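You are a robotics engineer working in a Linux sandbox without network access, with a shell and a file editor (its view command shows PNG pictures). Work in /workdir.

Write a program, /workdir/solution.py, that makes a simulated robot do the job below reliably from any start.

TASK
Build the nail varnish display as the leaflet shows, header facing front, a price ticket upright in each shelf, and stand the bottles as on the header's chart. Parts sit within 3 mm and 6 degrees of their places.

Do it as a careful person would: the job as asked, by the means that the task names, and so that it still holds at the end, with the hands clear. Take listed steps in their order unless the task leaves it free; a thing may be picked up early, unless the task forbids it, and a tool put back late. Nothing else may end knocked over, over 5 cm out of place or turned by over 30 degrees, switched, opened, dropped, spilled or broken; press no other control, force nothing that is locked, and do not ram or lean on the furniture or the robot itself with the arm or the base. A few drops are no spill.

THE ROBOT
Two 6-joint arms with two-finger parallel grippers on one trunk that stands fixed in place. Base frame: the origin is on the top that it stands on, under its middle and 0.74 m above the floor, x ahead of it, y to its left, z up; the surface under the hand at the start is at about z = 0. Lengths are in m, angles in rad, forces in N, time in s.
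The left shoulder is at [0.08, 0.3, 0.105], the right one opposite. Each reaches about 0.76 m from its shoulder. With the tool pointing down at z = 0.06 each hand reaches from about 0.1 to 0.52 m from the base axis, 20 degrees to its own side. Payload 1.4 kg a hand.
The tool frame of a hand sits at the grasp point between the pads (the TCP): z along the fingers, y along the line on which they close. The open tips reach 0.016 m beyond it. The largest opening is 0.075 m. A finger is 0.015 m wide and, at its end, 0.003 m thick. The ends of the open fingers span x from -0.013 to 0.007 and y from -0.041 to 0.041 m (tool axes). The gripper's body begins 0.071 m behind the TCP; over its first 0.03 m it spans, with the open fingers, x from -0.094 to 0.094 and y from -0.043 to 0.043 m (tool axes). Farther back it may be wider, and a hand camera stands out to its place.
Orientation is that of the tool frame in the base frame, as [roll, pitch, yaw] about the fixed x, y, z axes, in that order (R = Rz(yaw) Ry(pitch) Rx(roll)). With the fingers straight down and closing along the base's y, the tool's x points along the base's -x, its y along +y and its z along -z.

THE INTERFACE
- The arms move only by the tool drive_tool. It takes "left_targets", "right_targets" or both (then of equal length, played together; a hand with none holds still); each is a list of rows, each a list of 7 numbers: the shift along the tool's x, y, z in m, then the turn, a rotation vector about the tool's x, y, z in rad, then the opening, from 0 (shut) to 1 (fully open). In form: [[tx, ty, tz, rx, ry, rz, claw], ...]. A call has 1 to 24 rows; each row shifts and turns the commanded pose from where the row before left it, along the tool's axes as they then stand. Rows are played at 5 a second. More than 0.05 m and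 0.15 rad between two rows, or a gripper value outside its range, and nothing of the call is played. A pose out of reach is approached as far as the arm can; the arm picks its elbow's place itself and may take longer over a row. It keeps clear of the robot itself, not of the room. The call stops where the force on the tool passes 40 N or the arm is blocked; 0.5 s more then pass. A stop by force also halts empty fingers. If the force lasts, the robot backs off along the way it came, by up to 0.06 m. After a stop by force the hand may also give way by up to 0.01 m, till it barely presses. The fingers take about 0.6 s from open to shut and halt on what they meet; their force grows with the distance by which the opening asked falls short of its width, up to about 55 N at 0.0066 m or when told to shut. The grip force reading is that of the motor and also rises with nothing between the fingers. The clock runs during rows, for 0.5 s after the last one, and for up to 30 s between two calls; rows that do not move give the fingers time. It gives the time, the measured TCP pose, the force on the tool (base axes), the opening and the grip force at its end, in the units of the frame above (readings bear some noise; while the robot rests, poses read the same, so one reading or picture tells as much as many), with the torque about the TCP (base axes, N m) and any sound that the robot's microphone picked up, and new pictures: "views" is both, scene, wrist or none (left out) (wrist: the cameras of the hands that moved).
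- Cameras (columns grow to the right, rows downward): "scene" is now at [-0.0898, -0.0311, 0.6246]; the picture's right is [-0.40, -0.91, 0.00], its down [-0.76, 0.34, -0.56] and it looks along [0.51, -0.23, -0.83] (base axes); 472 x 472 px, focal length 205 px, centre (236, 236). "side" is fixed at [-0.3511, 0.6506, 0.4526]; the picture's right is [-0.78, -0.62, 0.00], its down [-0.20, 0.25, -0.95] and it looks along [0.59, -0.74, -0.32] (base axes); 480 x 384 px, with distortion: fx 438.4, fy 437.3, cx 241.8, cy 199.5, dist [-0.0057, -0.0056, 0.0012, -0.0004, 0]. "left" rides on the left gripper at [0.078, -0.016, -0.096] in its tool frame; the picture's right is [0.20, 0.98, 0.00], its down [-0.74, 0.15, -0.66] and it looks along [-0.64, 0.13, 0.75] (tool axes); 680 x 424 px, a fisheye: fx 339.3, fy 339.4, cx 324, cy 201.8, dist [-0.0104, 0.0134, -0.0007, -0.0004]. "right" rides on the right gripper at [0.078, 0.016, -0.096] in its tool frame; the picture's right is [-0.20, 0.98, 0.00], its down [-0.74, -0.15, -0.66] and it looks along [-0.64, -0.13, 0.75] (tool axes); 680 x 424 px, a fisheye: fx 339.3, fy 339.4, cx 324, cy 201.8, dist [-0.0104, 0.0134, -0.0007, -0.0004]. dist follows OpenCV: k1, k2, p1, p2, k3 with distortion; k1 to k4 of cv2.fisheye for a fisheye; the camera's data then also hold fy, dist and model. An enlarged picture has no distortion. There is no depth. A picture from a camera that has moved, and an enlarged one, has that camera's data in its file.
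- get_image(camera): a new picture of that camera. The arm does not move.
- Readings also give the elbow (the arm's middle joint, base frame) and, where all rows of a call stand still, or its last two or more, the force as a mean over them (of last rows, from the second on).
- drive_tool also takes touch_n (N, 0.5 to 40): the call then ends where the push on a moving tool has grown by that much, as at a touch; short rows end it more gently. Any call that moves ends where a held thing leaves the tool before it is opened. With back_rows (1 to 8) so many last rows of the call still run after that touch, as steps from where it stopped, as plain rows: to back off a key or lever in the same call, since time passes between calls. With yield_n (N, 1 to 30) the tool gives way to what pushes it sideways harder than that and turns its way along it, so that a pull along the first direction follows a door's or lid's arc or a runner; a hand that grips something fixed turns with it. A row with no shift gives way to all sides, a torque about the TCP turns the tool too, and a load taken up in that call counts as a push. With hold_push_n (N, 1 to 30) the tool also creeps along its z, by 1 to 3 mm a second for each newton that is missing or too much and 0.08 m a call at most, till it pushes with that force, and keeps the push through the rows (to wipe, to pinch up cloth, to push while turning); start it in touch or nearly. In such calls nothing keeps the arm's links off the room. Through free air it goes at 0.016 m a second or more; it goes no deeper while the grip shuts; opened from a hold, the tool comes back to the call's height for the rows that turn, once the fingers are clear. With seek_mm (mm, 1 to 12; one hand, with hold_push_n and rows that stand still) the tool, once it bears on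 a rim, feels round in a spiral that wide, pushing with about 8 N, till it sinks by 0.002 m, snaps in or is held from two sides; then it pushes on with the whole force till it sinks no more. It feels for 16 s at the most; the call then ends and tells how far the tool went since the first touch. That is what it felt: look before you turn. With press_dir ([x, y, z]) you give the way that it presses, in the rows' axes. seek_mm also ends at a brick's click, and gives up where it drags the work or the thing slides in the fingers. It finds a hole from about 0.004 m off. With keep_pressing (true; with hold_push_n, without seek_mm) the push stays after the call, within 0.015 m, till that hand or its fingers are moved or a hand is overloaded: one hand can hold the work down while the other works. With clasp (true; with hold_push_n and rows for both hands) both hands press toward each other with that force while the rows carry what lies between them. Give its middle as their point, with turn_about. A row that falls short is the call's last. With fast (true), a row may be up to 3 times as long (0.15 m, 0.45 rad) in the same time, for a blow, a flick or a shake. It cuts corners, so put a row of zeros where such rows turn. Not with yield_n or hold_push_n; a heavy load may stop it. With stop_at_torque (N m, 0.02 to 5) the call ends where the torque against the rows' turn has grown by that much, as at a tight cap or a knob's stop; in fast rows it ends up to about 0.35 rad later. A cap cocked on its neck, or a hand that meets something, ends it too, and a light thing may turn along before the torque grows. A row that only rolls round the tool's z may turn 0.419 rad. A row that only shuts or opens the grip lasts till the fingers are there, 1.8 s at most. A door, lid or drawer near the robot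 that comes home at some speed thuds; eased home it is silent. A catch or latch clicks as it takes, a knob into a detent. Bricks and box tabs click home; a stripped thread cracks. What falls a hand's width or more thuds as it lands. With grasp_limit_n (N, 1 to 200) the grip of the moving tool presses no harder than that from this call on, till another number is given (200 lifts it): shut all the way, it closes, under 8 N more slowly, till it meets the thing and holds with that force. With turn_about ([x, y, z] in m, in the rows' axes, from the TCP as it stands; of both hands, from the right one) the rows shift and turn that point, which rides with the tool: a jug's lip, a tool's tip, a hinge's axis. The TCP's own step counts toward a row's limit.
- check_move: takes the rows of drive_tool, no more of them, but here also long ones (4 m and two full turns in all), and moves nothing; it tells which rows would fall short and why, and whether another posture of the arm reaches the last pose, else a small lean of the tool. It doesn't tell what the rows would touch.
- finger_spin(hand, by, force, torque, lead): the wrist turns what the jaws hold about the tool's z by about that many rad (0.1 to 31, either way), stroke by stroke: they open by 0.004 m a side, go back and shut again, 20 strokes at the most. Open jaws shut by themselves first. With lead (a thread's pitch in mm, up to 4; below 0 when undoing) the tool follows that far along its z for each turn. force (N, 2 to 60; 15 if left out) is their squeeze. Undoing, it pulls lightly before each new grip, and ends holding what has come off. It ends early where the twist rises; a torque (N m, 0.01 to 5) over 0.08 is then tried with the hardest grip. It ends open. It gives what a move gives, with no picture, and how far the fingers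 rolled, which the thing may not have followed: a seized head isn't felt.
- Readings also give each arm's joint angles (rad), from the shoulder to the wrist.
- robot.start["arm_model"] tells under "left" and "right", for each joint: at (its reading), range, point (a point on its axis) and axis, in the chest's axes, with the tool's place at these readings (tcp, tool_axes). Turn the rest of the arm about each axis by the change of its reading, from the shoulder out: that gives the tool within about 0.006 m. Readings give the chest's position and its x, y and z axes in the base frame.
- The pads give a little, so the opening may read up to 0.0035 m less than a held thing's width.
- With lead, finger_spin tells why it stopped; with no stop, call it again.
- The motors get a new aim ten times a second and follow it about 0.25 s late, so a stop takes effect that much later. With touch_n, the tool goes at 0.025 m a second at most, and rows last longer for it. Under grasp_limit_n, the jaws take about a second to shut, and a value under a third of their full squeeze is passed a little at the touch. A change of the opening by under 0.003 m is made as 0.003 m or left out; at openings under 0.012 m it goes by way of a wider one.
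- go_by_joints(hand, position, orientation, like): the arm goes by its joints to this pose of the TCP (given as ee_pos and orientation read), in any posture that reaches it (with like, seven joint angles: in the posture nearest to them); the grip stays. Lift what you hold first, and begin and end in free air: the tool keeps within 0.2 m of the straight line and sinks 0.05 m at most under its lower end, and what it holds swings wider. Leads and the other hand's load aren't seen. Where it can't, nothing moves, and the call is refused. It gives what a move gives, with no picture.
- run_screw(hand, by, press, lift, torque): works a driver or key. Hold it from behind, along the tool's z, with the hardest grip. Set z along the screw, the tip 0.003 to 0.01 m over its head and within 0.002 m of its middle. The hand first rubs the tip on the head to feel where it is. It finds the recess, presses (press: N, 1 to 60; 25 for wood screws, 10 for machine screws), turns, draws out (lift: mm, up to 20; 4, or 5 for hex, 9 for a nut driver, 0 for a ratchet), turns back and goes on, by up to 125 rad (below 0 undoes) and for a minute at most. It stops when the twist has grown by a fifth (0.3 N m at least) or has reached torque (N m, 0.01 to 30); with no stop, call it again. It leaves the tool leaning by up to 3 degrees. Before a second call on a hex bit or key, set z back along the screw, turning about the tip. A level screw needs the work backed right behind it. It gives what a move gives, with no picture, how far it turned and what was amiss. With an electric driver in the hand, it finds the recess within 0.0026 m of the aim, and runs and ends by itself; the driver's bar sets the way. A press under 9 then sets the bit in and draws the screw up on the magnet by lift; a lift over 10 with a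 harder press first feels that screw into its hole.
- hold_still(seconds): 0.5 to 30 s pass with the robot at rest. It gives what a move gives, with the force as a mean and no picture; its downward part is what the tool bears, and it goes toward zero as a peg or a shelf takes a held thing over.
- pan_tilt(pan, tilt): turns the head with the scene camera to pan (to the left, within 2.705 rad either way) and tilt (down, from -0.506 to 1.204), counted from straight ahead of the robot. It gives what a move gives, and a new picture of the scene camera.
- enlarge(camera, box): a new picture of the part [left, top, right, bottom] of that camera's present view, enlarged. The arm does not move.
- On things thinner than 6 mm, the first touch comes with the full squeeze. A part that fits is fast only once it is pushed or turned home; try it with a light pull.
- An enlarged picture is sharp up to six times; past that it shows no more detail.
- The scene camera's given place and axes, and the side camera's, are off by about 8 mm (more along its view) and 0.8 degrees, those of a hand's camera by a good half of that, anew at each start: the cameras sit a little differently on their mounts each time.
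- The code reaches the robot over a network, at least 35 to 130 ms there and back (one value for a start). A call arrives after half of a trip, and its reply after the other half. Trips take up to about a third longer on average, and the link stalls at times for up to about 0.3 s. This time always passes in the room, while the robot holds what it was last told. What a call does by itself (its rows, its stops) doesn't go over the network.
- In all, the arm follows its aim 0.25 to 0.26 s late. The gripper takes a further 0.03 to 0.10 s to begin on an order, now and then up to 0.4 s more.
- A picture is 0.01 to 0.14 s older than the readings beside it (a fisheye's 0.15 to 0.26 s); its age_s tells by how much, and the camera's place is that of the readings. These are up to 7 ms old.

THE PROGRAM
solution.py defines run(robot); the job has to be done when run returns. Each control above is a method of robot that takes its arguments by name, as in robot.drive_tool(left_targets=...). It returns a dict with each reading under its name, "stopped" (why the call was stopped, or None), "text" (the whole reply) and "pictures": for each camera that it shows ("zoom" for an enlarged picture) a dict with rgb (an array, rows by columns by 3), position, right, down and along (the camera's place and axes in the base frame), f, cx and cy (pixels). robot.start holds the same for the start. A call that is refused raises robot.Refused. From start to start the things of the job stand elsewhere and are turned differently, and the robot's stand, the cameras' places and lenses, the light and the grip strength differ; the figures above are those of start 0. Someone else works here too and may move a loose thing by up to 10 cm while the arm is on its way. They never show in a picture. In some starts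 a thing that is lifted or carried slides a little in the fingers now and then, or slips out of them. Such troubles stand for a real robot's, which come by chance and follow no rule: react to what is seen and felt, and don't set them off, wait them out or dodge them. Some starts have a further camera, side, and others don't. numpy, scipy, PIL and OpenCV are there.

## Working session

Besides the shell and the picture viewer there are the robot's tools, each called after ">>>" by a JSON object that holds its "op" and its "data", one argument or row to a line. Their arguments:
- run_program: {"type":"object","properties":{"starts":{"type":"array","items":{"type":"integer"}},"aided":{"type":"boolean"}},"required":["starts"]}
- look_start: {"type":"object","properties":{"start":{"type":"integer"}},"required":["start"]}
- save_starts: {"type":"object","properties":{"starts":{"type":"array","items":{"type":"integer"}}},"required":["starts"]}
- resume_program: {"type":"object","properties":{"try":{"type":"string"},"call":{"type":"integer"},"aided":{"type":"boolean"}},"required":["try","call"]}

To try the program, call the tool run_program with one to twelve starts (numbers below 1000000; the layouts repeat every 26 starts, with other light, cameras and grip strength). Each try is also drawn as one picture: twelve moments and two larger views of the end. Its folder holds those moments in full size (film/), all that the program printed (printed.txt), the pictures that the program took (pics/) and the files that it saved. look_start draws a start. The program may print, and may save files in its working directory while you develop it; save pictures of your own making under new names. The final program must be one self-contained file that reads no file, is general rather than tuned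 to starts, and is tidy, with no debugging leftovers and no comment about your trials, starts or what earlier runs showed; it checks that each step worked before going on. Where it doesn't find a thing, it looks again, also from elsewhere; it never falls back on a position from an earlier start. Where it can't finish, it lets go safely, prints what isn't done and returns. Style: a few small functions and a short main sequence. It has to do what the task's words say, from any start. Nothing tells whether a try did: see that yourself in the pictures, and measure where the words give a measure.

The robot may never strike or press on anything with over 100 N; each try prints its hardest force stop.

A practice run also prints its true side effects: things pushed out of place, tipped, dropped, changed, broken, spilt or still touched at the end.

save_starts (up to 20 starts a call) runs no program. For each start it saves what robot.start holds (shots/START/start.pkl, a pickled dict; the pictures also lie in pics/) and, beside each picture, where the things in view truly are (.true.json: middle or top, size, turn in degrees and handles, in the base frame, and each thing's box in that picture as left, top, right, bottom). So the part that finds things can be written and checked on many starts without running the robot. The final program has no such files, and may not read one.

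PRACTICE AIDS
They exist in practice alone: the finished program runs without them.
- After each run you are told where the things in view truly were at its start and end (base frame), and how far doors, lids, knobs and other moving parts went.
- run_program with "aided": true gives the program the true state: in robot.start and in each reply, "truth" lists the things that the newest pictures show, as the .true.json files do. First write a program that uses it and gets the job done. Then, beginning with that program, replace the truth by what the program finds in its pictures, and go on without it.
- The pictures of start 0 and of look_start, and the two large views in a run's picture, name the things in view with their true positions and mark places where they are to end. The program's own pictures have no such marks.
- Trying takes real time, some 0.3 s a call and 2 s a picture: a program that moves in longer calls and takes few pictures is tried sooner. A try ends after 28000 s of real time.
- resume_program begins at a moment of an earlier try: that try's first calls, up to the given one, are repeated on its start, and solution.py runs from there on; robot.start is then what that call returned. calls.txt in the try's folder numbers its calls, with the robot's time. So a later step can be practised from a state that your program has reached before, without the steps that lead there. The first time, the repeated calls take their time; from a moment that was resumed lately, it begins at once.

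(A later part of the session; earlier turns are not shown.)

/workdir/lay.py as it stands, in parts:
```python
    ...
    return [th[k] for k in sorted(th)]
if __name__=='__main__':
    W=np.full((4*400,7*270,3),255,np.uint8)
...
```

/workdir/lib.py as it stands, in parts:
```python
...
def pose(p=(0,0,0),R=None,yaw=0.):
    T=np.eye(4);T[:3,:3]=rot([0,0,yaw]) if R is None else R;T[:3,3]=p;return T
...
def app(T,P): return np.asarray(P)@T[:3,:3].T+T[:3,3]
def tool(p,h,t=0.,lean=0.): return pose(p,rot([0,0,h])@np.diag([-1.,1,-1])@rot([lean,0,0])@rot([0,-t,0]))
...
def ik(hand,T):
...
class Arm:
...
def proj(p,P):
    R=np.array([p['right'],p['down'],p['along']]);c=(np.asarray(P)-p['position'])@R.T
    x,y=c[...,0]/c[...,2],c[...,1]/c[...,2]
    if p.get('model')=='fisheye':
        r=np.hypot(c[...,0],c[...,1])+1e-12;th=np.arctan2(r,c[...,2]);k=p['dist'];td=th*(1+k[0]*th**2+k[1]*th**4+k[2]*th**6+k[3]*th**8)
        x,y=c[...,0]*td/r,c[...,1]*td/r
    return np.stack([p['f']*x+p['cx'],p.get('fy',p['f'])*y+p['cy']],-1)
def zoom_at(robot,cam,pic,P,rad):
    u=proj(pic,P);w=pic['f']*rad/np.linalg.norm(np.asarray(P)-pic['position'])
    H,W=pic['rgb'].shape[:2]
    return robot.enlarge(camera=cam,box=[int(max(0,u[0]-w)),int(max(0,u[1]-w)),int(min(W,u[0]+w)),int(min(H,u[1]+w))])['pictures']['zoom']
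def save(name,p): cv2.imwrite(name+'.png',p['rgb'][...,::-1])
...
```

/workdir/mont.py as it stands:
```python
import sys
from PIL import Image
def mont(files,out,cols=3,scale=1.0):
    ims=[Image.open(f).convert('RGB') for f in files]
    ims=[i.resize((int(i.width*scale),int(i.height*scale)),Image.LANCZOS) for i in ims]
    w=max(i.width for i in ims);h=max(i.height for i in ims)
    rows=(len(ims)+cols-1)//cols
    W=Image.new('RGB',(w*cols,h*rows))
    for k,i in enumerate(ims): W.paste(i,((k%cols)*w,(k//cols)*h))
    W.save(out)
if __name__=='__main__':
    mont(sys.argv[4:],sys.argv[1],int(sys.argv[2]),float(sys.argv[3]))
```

>>> {"op": "run_program", "data": {
  "starts": [19]
}}

```text
start 19: the program ran to its end; ended at 61 s after 69 calls; force stops 0; side effects: none; picture: runs/004_start19/film.png
truly, at the start (base frame, m): black display base middle [0.298, 0.041, 0.013], turned -89.0 degrees; purple stepped side middle [0.415, -0.108, 0.062], turned -97.0 degrees; purple stepped side middle [0.408, -0.164, 0.062], turned -97.0 degrees; white shelf bar middle [0.241, 0.273, 0.008], turned -78.0 degrees; white shelf bar middle [0.353, 0.37, 0.008], turned 113.0 degrees; white shelf bar middle [0.565, 0.067, 0.008], turned -175.0 degrees; pink header card middle [0.536, 0.228, 0.074], turned -67.0 degrees; yellow price ticket middle [0.375, -0.302, 0.023], turned -81.0 degrees; yellow price ticket middle [0.425, -0.294, 0.023], turned -81.0 degrees; yellow price ticket middle [0.474, -0.287, 0.023], turned -81.0 degrees; red nail varnish middle [0.173, -0.178, 0.033], turned -64.0 degrees; pink nail varnish middle [0.292, -0.228, 0.033], turned -80.0 degrees; orange nail varnish middle [0.164, -0.251, 0.033], turned -85.0 degrees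; yellow nail varnish middle [0.285, -0.102, 0.033], turned -81.0 degrees; green nail varnish middle [0.168, -0.06, 0.033], turned -128.0 degrees; teal nail varnish middle [0.292, -0.283, 0.033], turned 45.0 degrees
truly, at the end (base frame, m): black display base middle [0.298, 0.041, 0.013], turned -89.0 degrees; purple stepped side middle [0.415, -0.108, 0.062], turned -97.0 degrees; purple stepped side middle [0.408, -0.164, 0.062], turned -97.0 degrees; white shelf bar middle [0.241, 0.273, 0.008], turned -78.0 degrees; white shelf bar middle [0.353, 0.37, 0.008], turned 113.0 degrees; white shelf bar middle [0.565, 0.067, 0.008], turned -175.0 degrees; pink header card middle [0.536, 0.228, 0.074], turned -67.0 degrees; yellow price ticket middle [0.375, -0.302, 0.023], turned -81.0 degrees; yellow price ticket middle [0.425, -0.294, 0.023], turned -81.0 degrees; yellow price ticket middle [0.474, -0.287, 0.023], turned -81.0 degrees; red nail varnish middle [0.173, -0.178, 0.033], turned -64.0 degrees; pink nail varnish middle [0.292, -0.228, 0.033], turned -80.0 degrees; orange nail varnish middle [0.164, -0.251, 0.033], turned -85.0 degrees; yellow nail varnish middle [0.285, -0.102, 0.033], turned -81.0 degrees; green nail varnish middle [0.168, -0.06, 0.033], turned -128.0 degrees; teal nail varnish middle [0.292, -0.283, 0.033], turned 45.0 degrees
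25.1
1 1 [ 0.01  0.57 -0.09] [ 0.03 -0.    0.17] [ 1.  -0.5 -0.7] 25.9
1 1 [0.22 1.12 0.08] [-0.1  -0.    0.11] [ 0.2 -0.5 -0.6] 26.7
1 1 [-0.06  0.5  -0.08] [ 0.01 -0.    0.06] [-0.3  0.  -0.5] 27.5
1 -1 [-0.02 -0.28 -0.  ] [ 0.02 -0.    0.11] [-0.4 -0.8 -0.9] 28.4
1 -1 [-0.11 -0.63  0.01] [ 0.02 -0.    0.11] [ 0.8  0.4 -1.4] 29.2
1 -1 [-0.16 -0.27  0.02] [ 0.02 -0.    0.11] [-0.7  0.3 -0.7] 30.0
1 -1 [-0.01 -0.14 -0.  ] [ 0.   -0.11 -0.  ] [ 0.   0.7 -0.4] 30.9
2 1 [ 0.06 -0.22 -0.01] [0. 0. 0.] [ 0.3 -0.1  1.5] 31.7
2 1 [-0.05  0.07  0.11] [0. 0. 0.] [ 0.2  0.7 -0.5] 32.5
2 1 [-0.01 -0.14 -0.  ] [0. 0. 0.] [0. 0. 0.] 33.4
2 1 [0. 0. 0.] [0. 0. 0.] [1.3 2.6 1.2] 34.2
2 -1 [ 0.08 -0.08  0.09] [0. 0. 0.] [0.7 3.  1.4] 35.0
2 -1 [ 0.05 -0.07 -0.11] [-0.    0.11  0.  ] [0.5 1.2 0.2] 35.9
2 -1 [ 0.04 -0.21 -0.11] [ 0.02 -0.    0.11] [ 0.2  1.  -0.8] 36.7
2 -1 [-0.02  0.   -0.1 ] [ 0.   -0.11 -0.  ] [0.8 0.6 0.2] 37.5
3 1 [-0.18 -0.84  0.12] [ 0.38  0.   -0.11] [ 0.8  0.8 -1.1] 38.3
3 1 [ 0.3  -0.8  -0.06] [ 0.4 -0.   0. ] [0.9 0.9 0.1] 39.1
3 1 [-0.06 -0.71 -0.09] [ 0.45 -0.   -0.11] [ 0.3  0.4 -0.7] 40.1
3 1 [-0.06 -0.99  0.01] [0.55 0.   0.23] [ 0.2 -0.6 -0.1] 40.9
3 -1 [ 0.12 -0.01 -0.12] [ 0.1  -0.   -0.11] [ 0.4 -0.4 -0.8] 41.7
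3 -1 [-0.01 -0.42  0.11] [-0.09  0.    0.17] [ 0.   0.9 -0.4] 42.5
3 -1 [ 0.    0.28 -0.11] [ 0.04 -0.   -0.11] [-0.5 -1.2 -1.4] 43.4
3 -1 [ 0.03  0.42 -0.01] [-0.48  0.    0.23] [-1.  -0.2 -0.7] 44.2
4 1 [ 1.12  0.48 -0.39] [-0.25  0.29 -0.11] [-1.4 -0.4 -0.9] 45.1
4 1 [ 1.23  0.12 -0.9 ] [-0.   0.4 -0. ] [-1.9 -1.3 -2.4] 45.9
4 1 [-0.07 -0.08 -0.9 ] [-0.06  0.    0.  ] [-3.3 -1.4 -1.7] 46.7
4 1 [-0.4   0.02 -0.75] [-0.06  0.46 -0.  ] [-2.8 -2.3 -2.6] 47.6
4 -1 [0. 0. 0.] [0.   0.06 0.  ] [-2.7 -1.4 -2.3] 48.4
4 -1 [-0.01  0.   -0.1 ] [-0.   -0.06 -0.  ] [-1.1  0.1 -0.5] 49.2
4 -1 [-1.34  0.16  0.09] [-0.01 -0.4  -0.  ] [2.  2.  1.4] 50.0
4 -1 [-2.02 -0.07  0.4 ] [ 0.02 -0.52  0.11] [1.4 1.7 2.6] 50.9
5 1 [ 0.08 -0.    0.49] [0. 0. 0.] [1.8 2.1 1.4] 51.7
5 1 [ 0.21 -0.51  0.17] [-0.    0.06  0.  ] [0.6 2.  0.3] 52.5
5 1 [-0.03 -0.42  0.  ] [-0.01  0.06  0.28] [1.4 1.8 3. ] 53.4
5 1 [0.04 0.5  0.5 ] [-0.13 -0.06  0.62] [1.  1.6 1.5] 54.2
5 -1 [0. 0. 0.] [ 0.02 -0.06  0.11] [2.  0.6 0.5] 55.0
5 -1 [-0.08 -0.06  0.01] [ 0.04  0.   -0.11] [-0.1  1.7  1.2] 55.9
5 -1 [0.53 0.31 0.02] [ 0.04  0.06 -0.11] [1.6 1.4 0.9] 56.7
5 -1 [ 0.25 -0.23  0.36] [ 0.04  0.06 -0.51] [2.5 2.6 2. ] 57.5
30.271544694900513
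[-0.1 -0.1 -0.1  0.   0.   0. ]
```

```bash
cd /workdir; head -c 5200 runs/004_start19/printed.txt; cd runs/004_start19; python3 ../../mont.py /tmp/m.png 3 0.9 r.png z0_680.png z112_536.png z0_200.png z250_400.png z0_340.png;  python3 ../../mont.py /tmp/m2.png 3 1 g0a.png g1a.png g2a.png g0b.png g1b.png g2b.png
```

```text
[0, 0, 680, 424] {'position': array([ 0.3211, -0.2795,  0.2202]), 'right': array([0.2057, 0.9786, 0.0062]), 'down': array([ 0.7531, -0.1623,  0.6375]), 'along': array([ 0.6249, -0.1265, -0.7704]), 'f': 158.5, 'cx': 339.9, 'cy': 339.9, 'age_s': 0.171, 'rgb': (680, 680, 3)} 0.7526402473449707
[112, 0, 536, 424] {'position': array([ 0.3211, -0.2795,  0.2202]), 'right': array([0.2056, 0.9787, 0.0063]), 'down': array([ 0.7531, -0.1623,  0.6375]), 'along': array([ 0.6249, -0.1264, -0.7704]), 'f': 386.7, 'cx': 339.9, 'cy': 317.5, 'age_s': 0.187, 'rgb': (680, 680, 3)} 1.4074201583862305
[0, 0, 200, 200] {'position': array([ 0.3211, -0.2795,  0.2202]), 'right': array([0.2056, 0.9787, 0.0063]), 'down': array([ 0.7531, -0.1623,  0.6375]), 'along': array([ 0.6249, -0.1264, -0.7704]), 'f': 498.4, 'cx': 870.7, 'cy': 612.3, 'age_s': 0.181, 'rgb': (680, 680, 3)} 2.003793954849243
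[250, 100, 400, 250] {'position': array([ 0.3211, -0.2795,  0.2202]), 'right': array([0.2056, 0.9787, 0.0063]), 'down': array([ 0.7531, -0.1623,  0.6375]), 'along': array([ 0.6249, -0.1264, -0.7704]), 'f': 1464.9, 'cx': 335.0, 'cy': 463.9, 'age_s': 0.174, 'rgb': (680, 680, 3)} 2.672306537628174
[0, 0, 340, 424] {'position': array([ 0.3211, -0.2795,  0.2202]), 'right': array([0.2056, 0.9787, 0.0063]), 'down': array([ 0.7531, -0.1623,  0.6375]), 'along': array([ 0.6249, -0.1264, -0.7704]), 'f': 210.4, 'cx': 451.0, 'cy': 228.7, 'age_s': 0.191, 'rgb': (680, 680, 3)} 3.3023030757904053
{'position': array([ 0.3211, -0.2795,  0.2202]), 'right': array([0.2056, 0.9787, 0.0063]), 'down': array([ 0.7531, -0.1623,  0.6375]), 'along': array([ 0.6249, -0.1264, -0.7704]), 'f': 339.3, 'cx': 324.0, 'cy': 201.8, 'fy': 339.4, 'dist': array([-0.0104,  0.0134, -0.0007, -0.0004]), 'model': 'fisheye', 'age_s': 0.184, 'rgb': (424, 680, 3)} 3.8955230712890625
(array([ 0.5836, -0.1679,  1.7736,  1.11  , -0.0984,  0.2132]), array([1.9164, 1.3681, 1.2804, 0.426 , 1.4376, 1.8458, 1.1546]))
0 [-3.    1.3   0.8   0.11  1.28  1.26] [1.5 1.  3.5] 2.9 4.822585344314575
0 [ 1.8  -0.3  -1.3  -0.35 -0.04 -0.47] [2.3 0.9 2. ] 3.8 5.204320430755615
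(array([ 0.6485,  0.1641,  1.4879,  1.4809, -0.1743,  1.5204]), array([1.8515, 1.7001, 1.5661, 0.0551, 1.3617, 0.5386, 0.7773]))
1 [ 2.5  -5.3   0.   -0.23 -2.08  0.79] [-2.4 -2.3 -2.3] 6.9 7.110124349594116
1 [ 2.   -0.1   0.1   0.11 -0.17 -1.45] [-1.6 -2.4 -2.4] 7.7 7.527634620666504
(array([ 0.8073,  0.1711,  1.4837,  1.3271,  0.3118, -1.0874]), array([1.6927, 1.7071, 1.5703, 0.2089, 1.2242, 0.9716, 0.7723]))
2 [-0.6   0.1   1.8   0.07  0.51 -2.42] [-2.5 -2.1 -2.2] 13.4 10.217895269393921
2 [ 0.5   0.7   1.4   0.21 -0.24  1.02] [-0.8 -1.7 -1.4] 14.2 10.643361806869507
time_s: 14.2
left_ee_pos: [0.3984, 0.2942, 0.1173]
left_orientation: [-3.13, -0.01, -3.135]
left_force: [-1.1, 1.0, -0.4]
left_ft_torque: [0.04, -0.05, -0.01]
left_finger_gap: 0.075
left_gripper_force: 0.0
left_joint angles: [0.009, 0.442, 0.0, 1.316, 1.393, 1.559, 0.016]
left_elbow: [0.1929, 0.299, 0.3438]
right_ee_pos: [0.2805, -0.0493, 0.1614]
right_orientation: [-3.136, 0.351, -1.202]
right_force: [-0.8, -1.7, -1.4]
right_ft_torque: [-0.02, -0.03, -0.01]
right_finger_gap: 0.075
right_gripper_force: 0.1
right_joint angles: [0.808, 0.175, 0.0, 1.475, 1.335, 1.257, -1.107]
right_elbow: [0.1051, -0.2529, 0.365]
right joints allow a turn about the tool's z of: [3.316, -0.873]
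chest position: [-0.0001, -0.0, 0.105]
chest axes: [[1.0, 0.0, 0.0], [0.0, 1.0, 0.0], [0.0, 0.0, 1.0]]
head pan, tilt: [0.119, 0.97]
0 1 [ 1.31 -0.39 -0.23] [0.19 0.38 1.19] [1.6 1.9 0.2] 18.1
0 1 [ 0.24 -0.08  0.16] [0. 0. 0.] [2.4 2.9 1.2] 19.0
0 1 [ 1.42  0.07 -0.12] [0.   0.11 0.  ] [2.3 2.4 1.8] 19.8
0 1 [ 1.1  -0.05 -0.28] [0. 0. 0.] [2.6 3.1 0.8] 20.6
0 -1 [ 0.07 -0.07 -0.01] [0. 0. 0.] [2.5 3.1 1. ] 21.5
0 -1 [-0.08 -0.21  0.01] [0. 0. 0.] [1.  1.4 0.9] 22.3
0 -1 [0. 0. 0.] [0. 0. 0.] [-0.1  0.5 -0.5] 23.1
0 -1 [-0.09 -0.07 -0.09] [0. 0. 0.] [-0.2  0.3 -1.1] 24.1
1 1 [-0.01 -0.28 -0.  ] [ 0.04 -0.    0.23] [0.8 0.7 0.5] 25.1
1 1 [ 0.01  0.57 -0.09] [ 0.03 -0.    0.17] [ 1.  -0.5 -0.7] 25.9
1 1 [0.22 1.12 0.08] [-0.1  -0.    0.11] [ 0.2 -0.5 -0.6] 26.7
1 1 [-0.06  0.5  -0.08] [ 0.01 -0.    0.06] [-0.3  0.  -0.5] 27.5
1 -1 [-0.02 -0.28 -0.  ] [ 0.02 -0.    0.11] [-0.4 -0.8 -0.9] 28.4
1 -1 [-0.11 -0.63  0.01] [ 0.02 -0.    0.11] [ 0.8  0.4 -1.4] 29.2
1 -1 [-0.16 -0.27  0.02] [ 0.02 -0.    0.11] [-0.7  0.3 -0.7] 30.0
1 -1 [-0.01 -0.14 -0.  ] [ 0.   -0.11 -0.  ] [ 0.   0.7 -0.4] 30.9
2 1 [ 0.06 -0.22 -0.01] [0. 0. 0.] [ 0.3 -0.1  1.5] 31.7
2 1 [-0.05  0.07  0.11] [0. 0. 0.] [ 0.2  0.7 -0.5] 32.5
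2 1 [-0.01 -0.14 -0.  ] [0. 0. 0.] [0. 0. 0.] 33.4
2 1 [0. 0. 0.] [0. 0. 0.] [1.3 2.6 1.2] 34.2
2 -1 [ 0.08 -0.08  0.09] [0. 0. 0.] [0.7 3.  1.4] 35.0
2 -1 [ 0.05 -0.07 -0.11] [-0.    0.11  0.  ] [0.5 1.2 0.2] 35.9
2 -1 [ 0.04 -0.21 -0.11] [ 0.02 -0.    0.11] [ 0.2  1.  -0.8] 36.7
2 -1 [-0.02  0.   -0.1 ] [ 0.   -0.11 -0.  ] [0.8 0.6 0.2] 37.5
3 1 [-0.18 -0.84  0.12] [ 0.38  0.   -0.11] [ 0.8  0.8 -1.1] 38.3
3 1 [ 0.3  -0.8  -0.06] [ 0.4 -0.   0. ] [0.9 0.9 0.1] 39.1
3 1 [-0.06 -0.71 -0.09] [ 0.45 -0.   -0.11] [ 0.3  0.4 -0.7] 40.1
3 1 [-0.06 -0.99  0.01] [0.55 0.   0.23] [ 0.2 -0.6 -0.1] 40.9
3 -1 [ 0.12 
```

View /tmp/m.png

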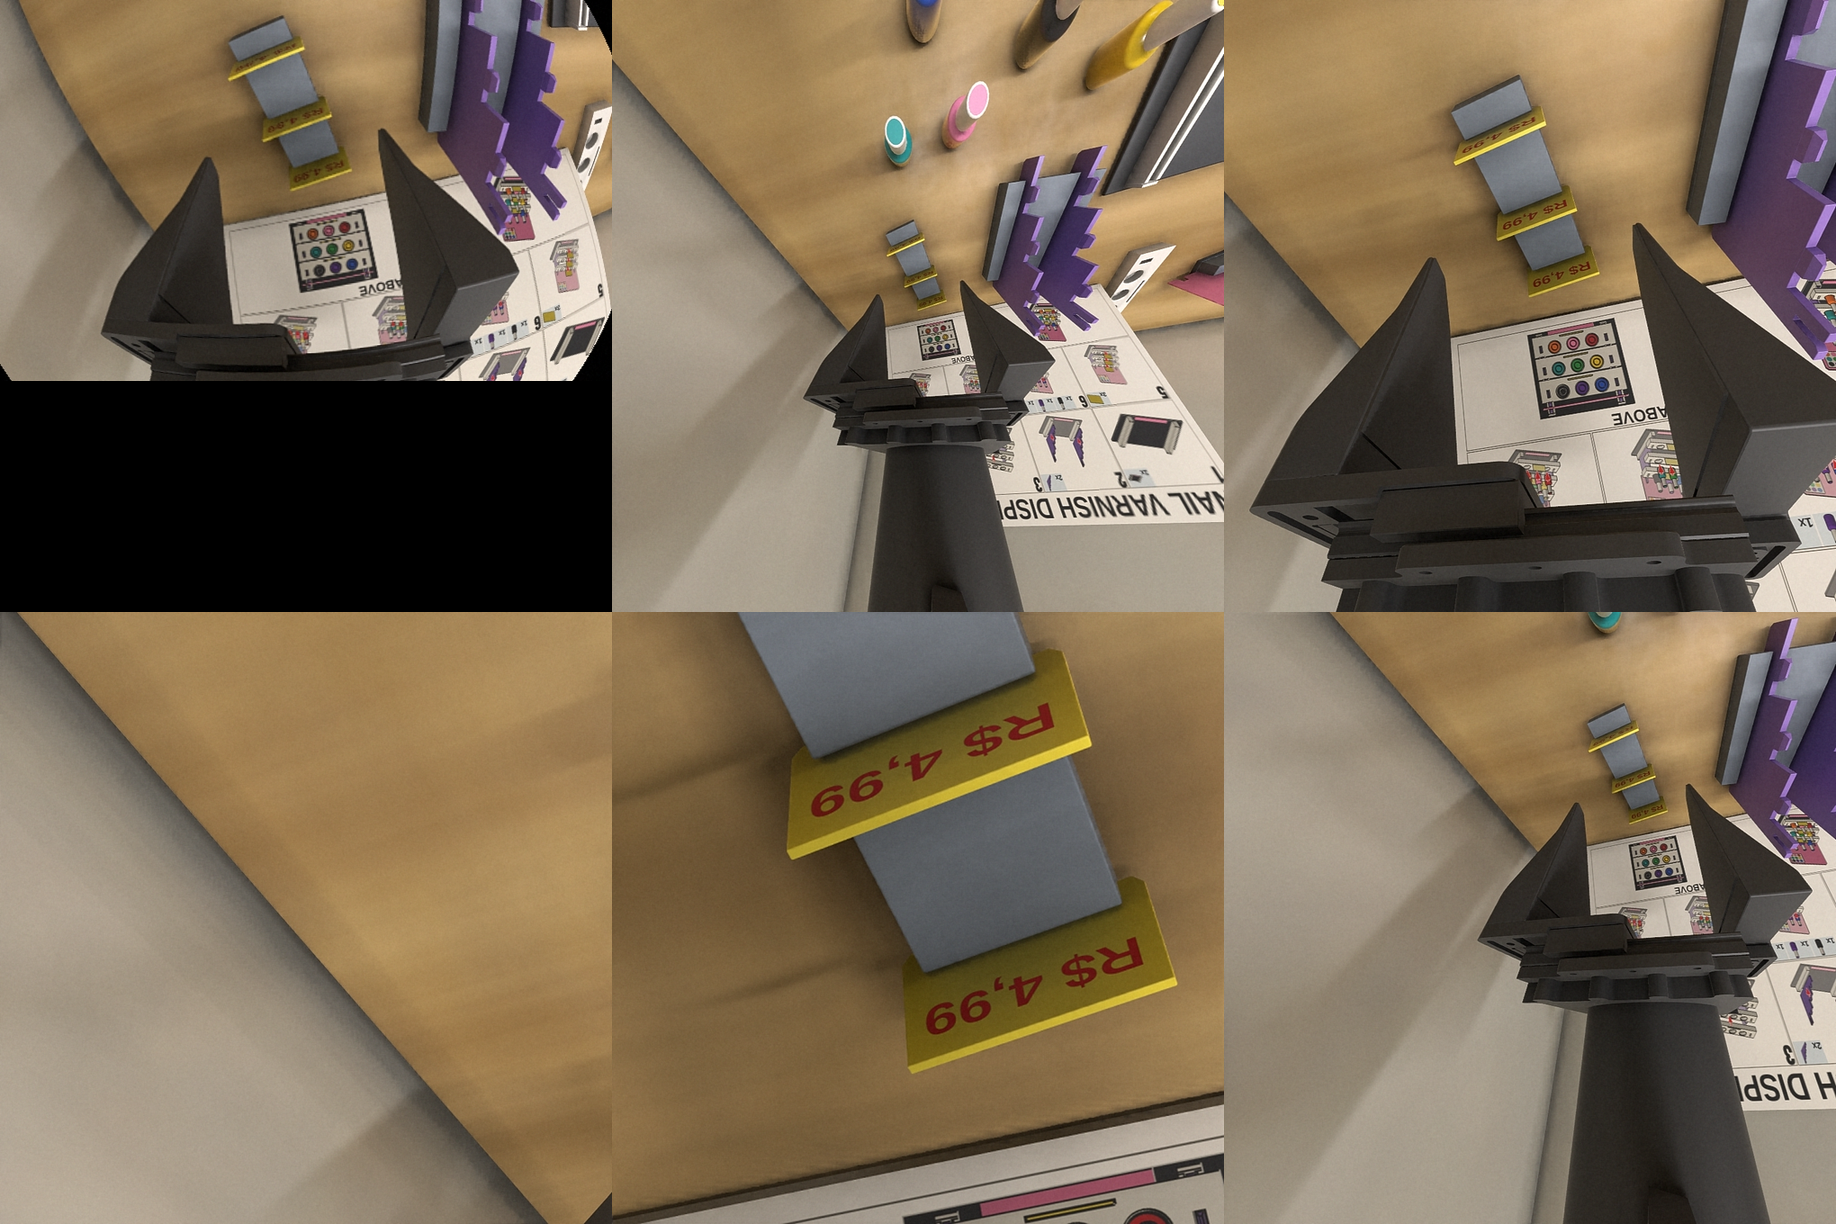

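View /tmp/m2.png

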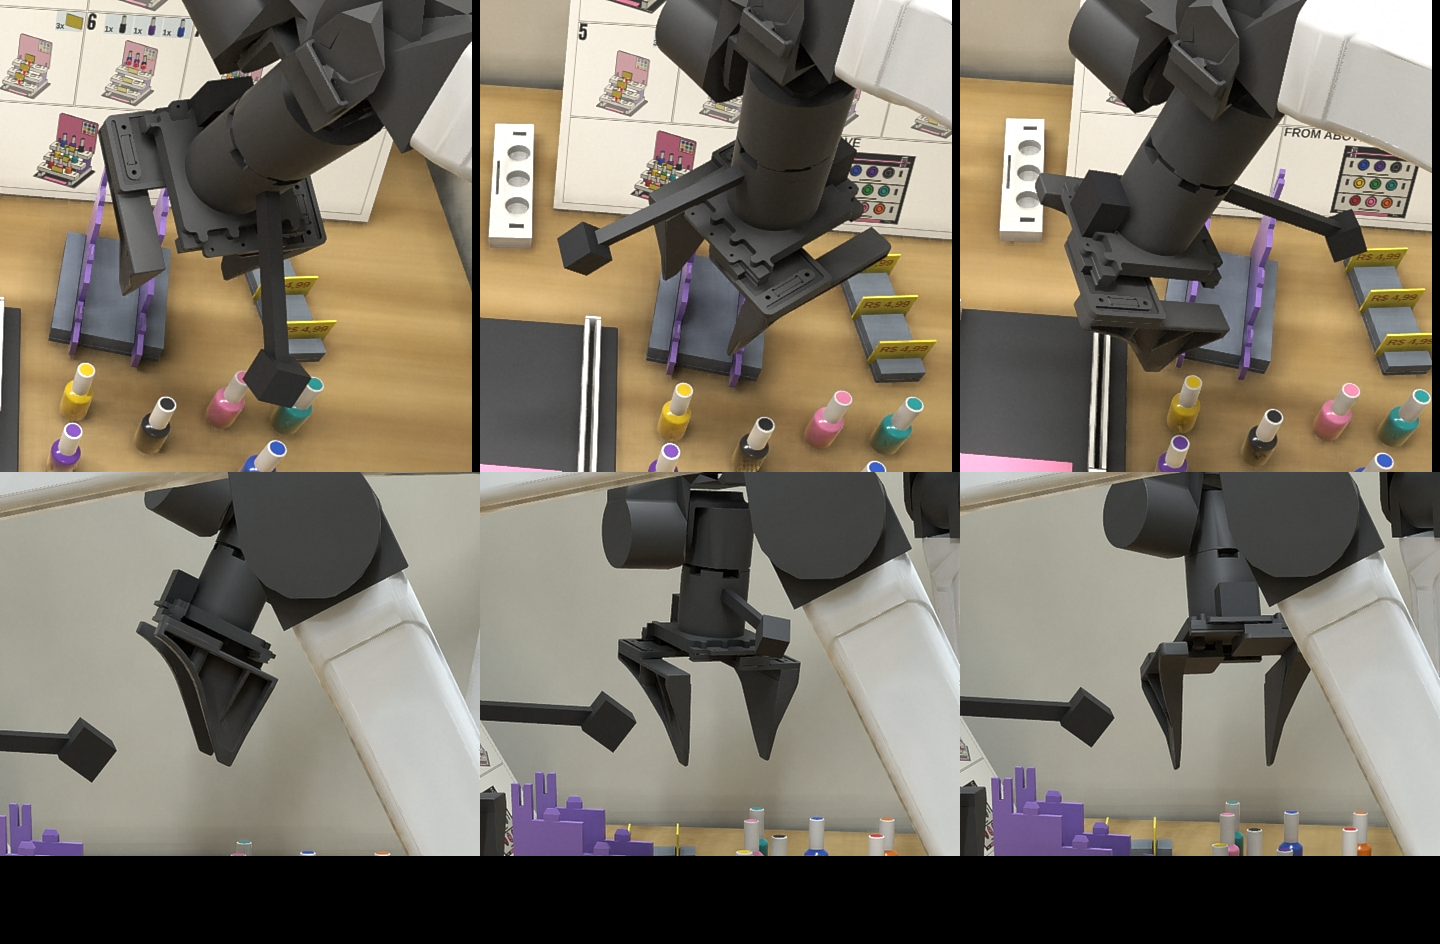

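```bash
cd /workdir; cat >> lib.py <<'EOF'
def snap(robot,cam,name,box=(112,0,536,424)):
    p=robot.enlarge(camera=cam,box=list(box))['pictures']['zoom'];save(name,p);pickle.dump(p,open(name+'.pkl','wb'));return p
def snap_at(robot,cam,name,P,rad):
    pic=robot.get_image(camera=cam)['pictures'][cam]
    p=zoom_at(robot,cam,pic,P,rad);save(name,p);pickle.dump(p,open(name+'.pkl','wb'));return p
EOF
cat > solution.py <<'EOF'
import sys; sys.path.insert(0,'/workdir')
from lib import *
def run(robot):
    R=Arm(robot,'right');L=Arm(robot,'left')
    def go(A,T):
        m=ik(A.h,T)[1].min()
        if m<0.02: print('unreach',m,T[:3,3])
        A.go(T);A.go(T)
    def look(A,name,T,*pts):
        go(A,T);snap(robot,A.h,name)
        for i,(P,r) in enumerate(pts): snap_at(robot,A.h,name+'_%d'%i,P,r)
    look(R,'s0',tool([.40,-.30,.09],85*D,20*D),([.408,-.164,.062],.09))
    look(R,'t0',tool([.42,-.29,.08],0*D,0*D),([.375,-.302,.02],.035))
    look(R,'t1',tool([.36,-.29,.10],0*D,25*D),([.375,-.302,.02],.035))
    look(R,'b0',tool([.33,-.23,.11],10*D,15*D),([.292,-.228,.035],.045))
    go(R,tool([.3,-.2,.16],40*D,15*D))
    look(R,'s1',tool([.33,-.0,.14],-30*D,15*D),([.415,-.108,.062],.09))
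    look(R,'B0',tool([.30,-.0,.09],80*D,0*D),([.298,-.03,.02],.09),([.22,-.03,.02],.025))
    look(R,'B1',tool([.28,-.01,.08],0*D,0*D),([.22,-.03,.02],.025),([.37,-.03,.02],.025))
    look(R,'B2',tool([.22,.04,.11],10*D,10*D),([.298,.04,.02],.11))
    go(R,tool([.25,-.1,.16],20*D,15*D))
    go(R,tool([.2,-.4,.16],-30*D,15*D))
    look(L,'h0',tool([.40,.2,.12],10*D,30*D),([.536,.228,.07],.1))
    look(L,'w0',tool([.30,.285,.07],12*D,0*D),([.241,.273,.016],.09),([.241,.273,.016],.04),([.226,.34,.016],.025))
    look(L,'w1',tool([.25,.22,.07],-78*D,0*D),([.241,.273,.016],.06))
    look(L,'w2',tool([.2,.27,.06],12*D,15*D),([.241,.273,.016],.09))
    go(L,tool([.3,.4,.16],30*D,15*D))
    for n,P,r in [('cB',[.298,.041,.01],.13),('cS',[.41,-.135,.06],.11),('cW',[.241,.273,.01],.1),('cH',[.536,.228,.07],.11),('cT',[.425,-.294,.02],.09),('cb',[.25,-.18,.03],.12),('cL',[.6,-.2,.15],.3)]:
        snap_at(robot,'scene',n,P,r)
EOF
```

```text
(no output)
```

>>> {"op": "run_program", "data": {
  "starts": [19]
}}

```text
start 19: the program ran to its end; ended at 61 s after 90 calls; force stops 0; side effects: none; picture: runs/005_start19/film.png
truly, at the start (base frame, m): black display base middle [0.298, 0.041, 0.013], turned -89.0 degrees; purple stepped side middle [0.415, -0.108, 0.062], turned -97.0 degrees; purple stepped side middle [0.408, -0.164, 0.062], turned -97.0 degrees; white shelf bar middle [0.241, 0.273, 0.008], turned -78.0 degrees; white shelf bar middle [0.353, 0.37, 0.008], turned 113.0 degrees; white shelf bar middle [0.565, 0.067, 0.008], turned -175.0 degrees; pink header card middle [0.536, 0.228, 0.074], turned -67.0 degrees; yellow price ticket middle [0.375, -0.302, 0.023], turned -81.0 degrees; yellow price ticket middle [0.425,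 -0.294, 0.023], turned -81.0 degrees; yellow price ticket middle [0.474, -0.287, 0.023], turned -81.0 degrees; red nail varnish middle [0.173, -0.178, 0.033], turned -64.0 degrees; pink nail varnish middle [0.292, -0.228, 0.033], turned -80.0 degrees; orange nail varnish middle [0.164, -0.251, 0.033], turned -85.0 degrees; yellow nail varnish middle [0.285, -0.102, 0.033], turned -81.0 degrees; green nail varnish middle [0.168, -0.06, 0.033], turned -128.0 degrees; teal nail varnish middle [0.292, -0.283, 0.033], turned 45.0 degrees
truly, at the end (base frame, m): black display base middle [0.298, 0.041, 0.013], turned -89.0 degrees; purple stepped side middle [0.415, -0.108, 0.062], turned -97.0 degrees; purple stepped side middle [0.408, -0.164, 0.062], turned -97.0 degrees; white shelf bar middle [0.241, 0.273, 0.008], turned -78.0 degrees; white shelf bar middle [0.353, 0.37, 0.008], turned 113.0 degrees; white shelf bar middle [0.565, 0.067, 0.008], turned -175.0 degrees; pink header card middle [0.536, 0.228, 0.074], turned -67.0 degrees; yellow price ticket middle [0.375, -0.302, 0.023], turned -81.0 degrees; yellow price ticket middle [0.425, -0.294, 0.023], turned -81.0 degrees; yellow price ticket middle [0.474, -0.287, 0.023], turned -81.0 degrees; red nail varnish middle [0.173, -0.178, 0.033], turned -64.0 degrees; pink nail varnish middle [0.292, -0.228, 0.033], turned -80.0 degrees; orange nail varnish middle [0.164, -0.251, 0.033], turned -85.0 degrees; yellow nail varnish middle [0.285, -0.102, 0.033], turned -81.0 degrees; green nail varnish middle [0.168, -0.06, 0.033], turned -128.0 degrees; teal nail varnish middle [0.292, -0.283, 0.033], turned 45.0 degrees
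```

```bash
cd /workdir/runs/005_start19; python3 ../../mont.py /tmp/m.png 3 0.85 s0.png s0_0.png s1_0.png B0_1.png B1_0.png B2_0.png w0_0.png w0_2.png w1_0.png
```

```text
(no output)
```

View /tmp/m.png

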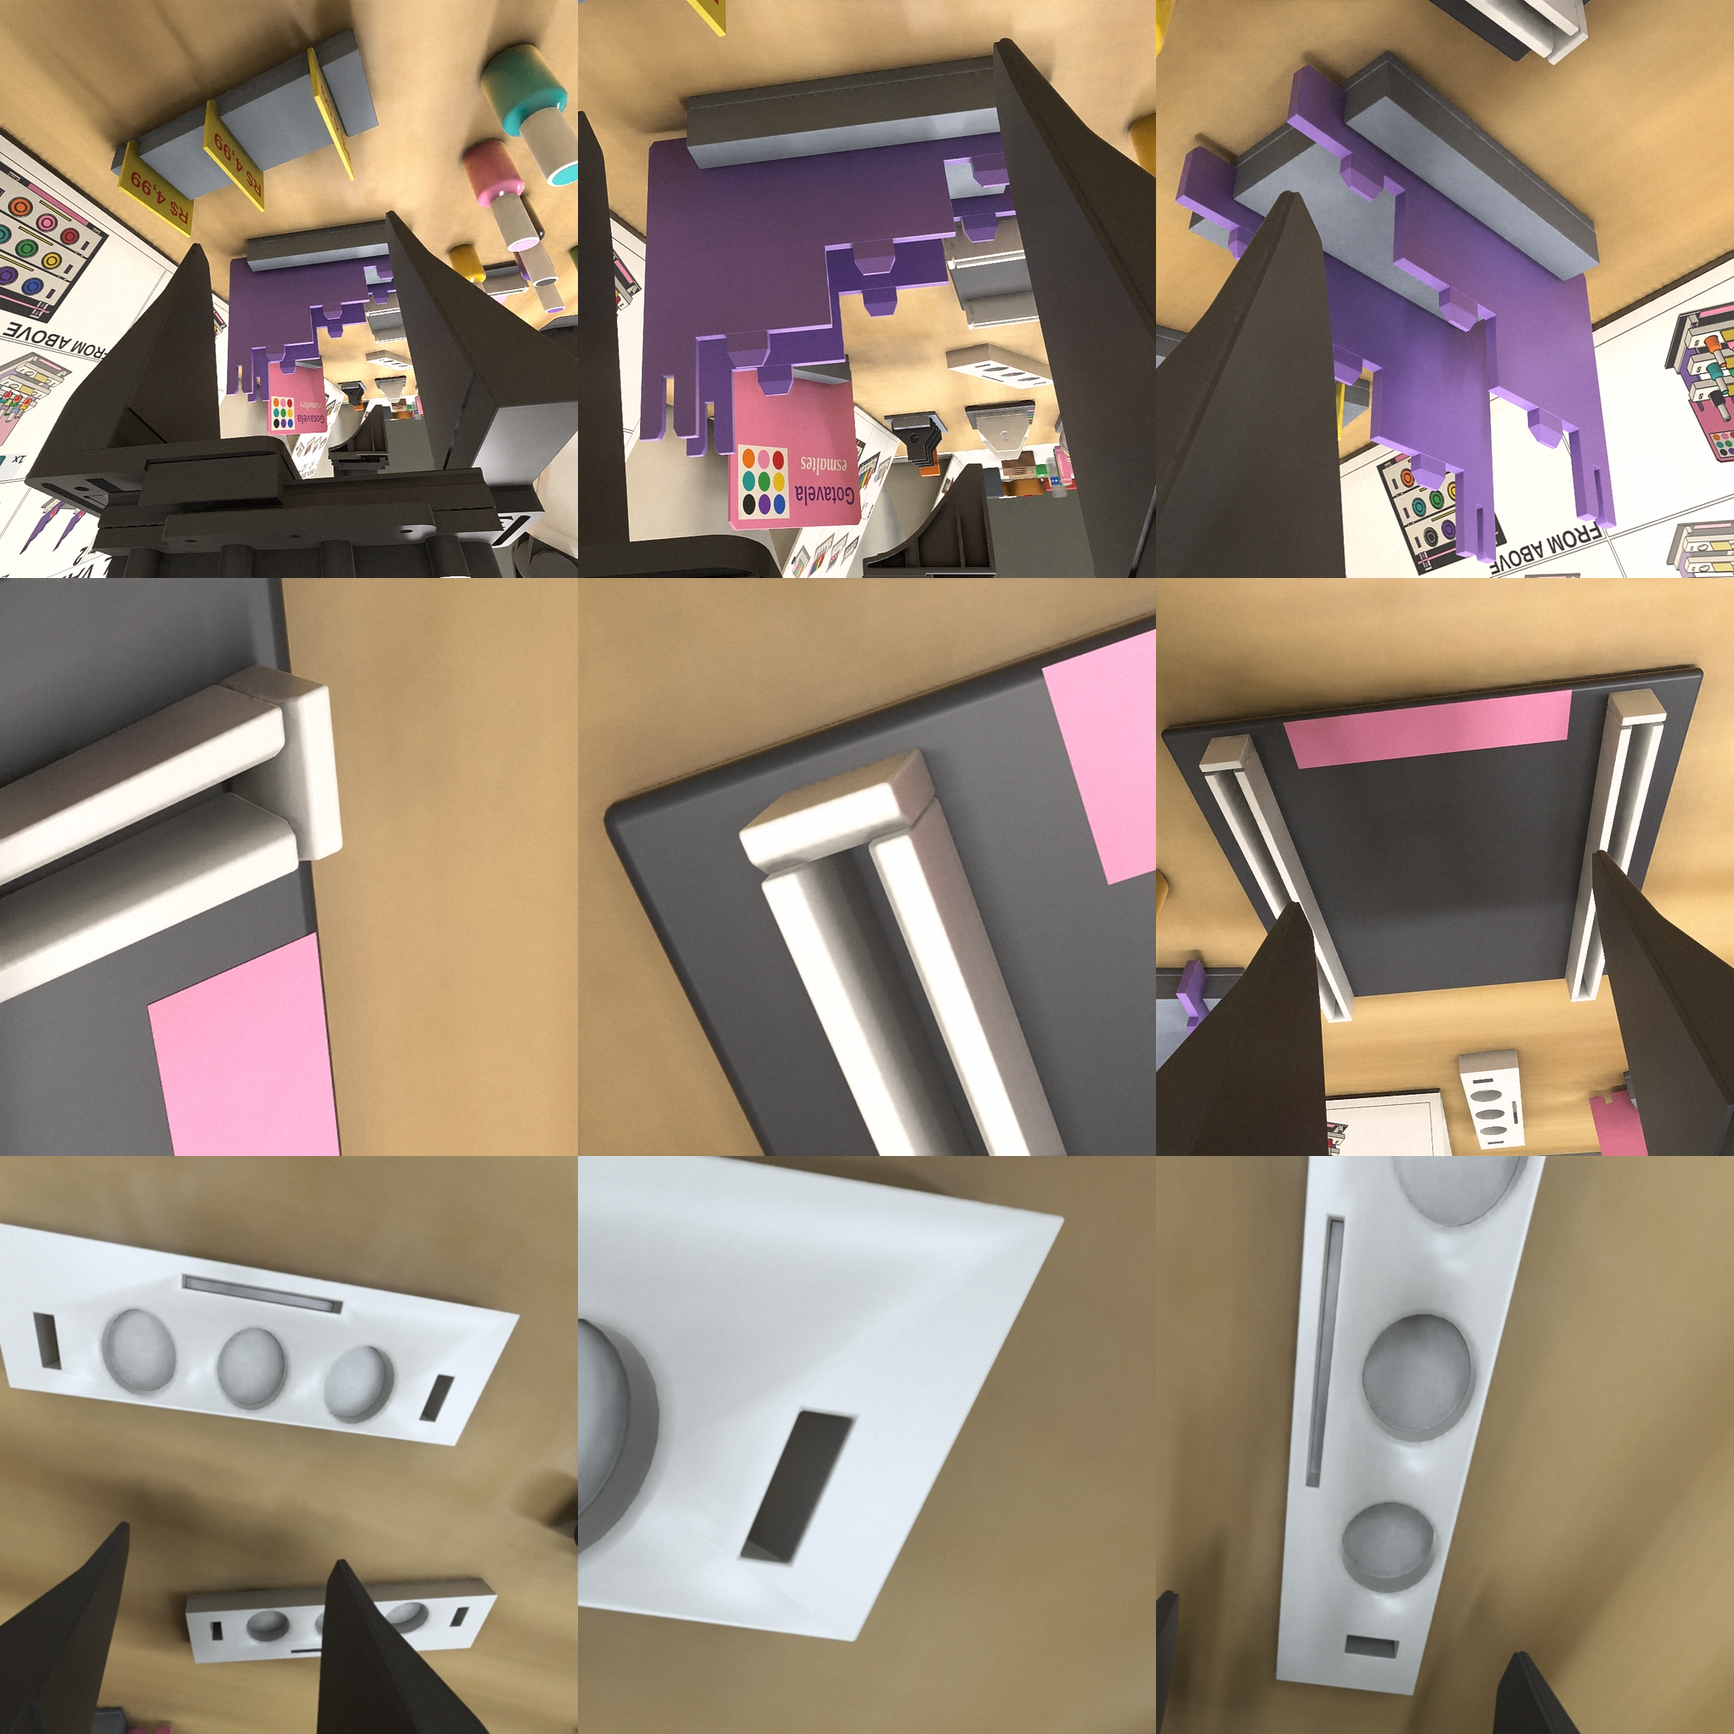

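```bash
cd /workdir; cat > rect.py <<'EOF'
from lib import *
def load(n,run='runs/005_start19/'): return pickle.load(open(run+n+'.pkl','rb'))
def rect(p,H,xr,yr,s=4,grid=10):
    """H: plane mm -> pixel"""
    X,Y=np.meshgrid(np.arange(xr[0]*s,xr[1]*s)/s,np.arange(yr[1]*s,yr[0]*s,-1)/s)
    u=np.stack([X,Y,1+0*X],-1)@H.T;u=(u[...,:2]/u[...,2:]).astype(np.float32)
    im=cv2.remap(p['rgb'][...,::-1].copy(),u[...,0],u[...,1],cv2.INTER_CUBIC);o=im.copy()
    for x in range(int(np.ceil(xr[0]/grid))*grid,xr[1],grid):
        cv2.line(o,((x-xr[0])*s,0),((x-xr[0])*s,9999),(0,255,0),1);cv2.putText(im,str(x),((x-xr[0])*s+2,12),0,.4,(0,0,255),1)
    for y in range(int(np.ceil(yr[0]/grid))*grid,yr[1],grid):
        cv2.line(o,(0,(yr[1]-y)*s),(9999,(yr[1]-y)*s),(0,255,0),1);cv2.putText(im,str(y),(2,(yr[1]-y)*s-2),0,.4,(0,0,255),1)
    return cv2.addWeighted(im,.75,o,.25,0)
def planeH(p,T,a,b,o):
    q=np.float32([[0,0],[50,0],[50,50],[0,50]]);P=app(T,(np.array(o)+q[:,:1]*a+q[:,1:]*b)/1000)
    return cv2.getPerspectiveTransform(q,proj(p,P).astype(np.float32))
def stack(ims,cols):
    h=max(i.shape[0] for i in ims);w=max(i.shape[1] for i in ims);W=np.zeros((h*((len(ims)+cols-1)//cols),w*cols,3),np.uint8)
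    for k,i in enumerate(ims): W[k//cols*h:k//cols*h+i.shape[0],k%cols*w:k%cols*w+i.shape[1]]=i
    return W
if __name__=='__main__':
    X,Y,Z=np.eye(3)
    p=load('cB');a=rect(p,planeH(p,pose([.298,.041,0],yaw=-89*D),X,Y,[0,0,23]),(-110,110),(-100,100),4)
    p=load('w0_0');q=np.float32([[86,-21.5],[86,21.5],[-86,21.5],[-70,0]])
    p=load('cW');b=rect(p,planeH(p,pose([.241,.273,0],yaw=-78*D),X,Y,[0,0,16]),(-110,110),(-40,40),4)
    p=load('s0_0');c=rect(p,planeH(p,pose([.408,-.164,.006],yaw=-97*D),Y,Z,[2.5,0,0]),(-110,110),(-30,150),4)
    p=load('h0_0');d=rect(p,planeH(p,pose([.536,.228,.006],yaw=-67*D),X,Z,[0,-1.5,0]),(-110,110),(-30,170),4)
    cv2.imwrite('/tmp/m.png',stack([a,b,c,d],2))
EOF
python3 rect.py
```

```text
(no output)
```

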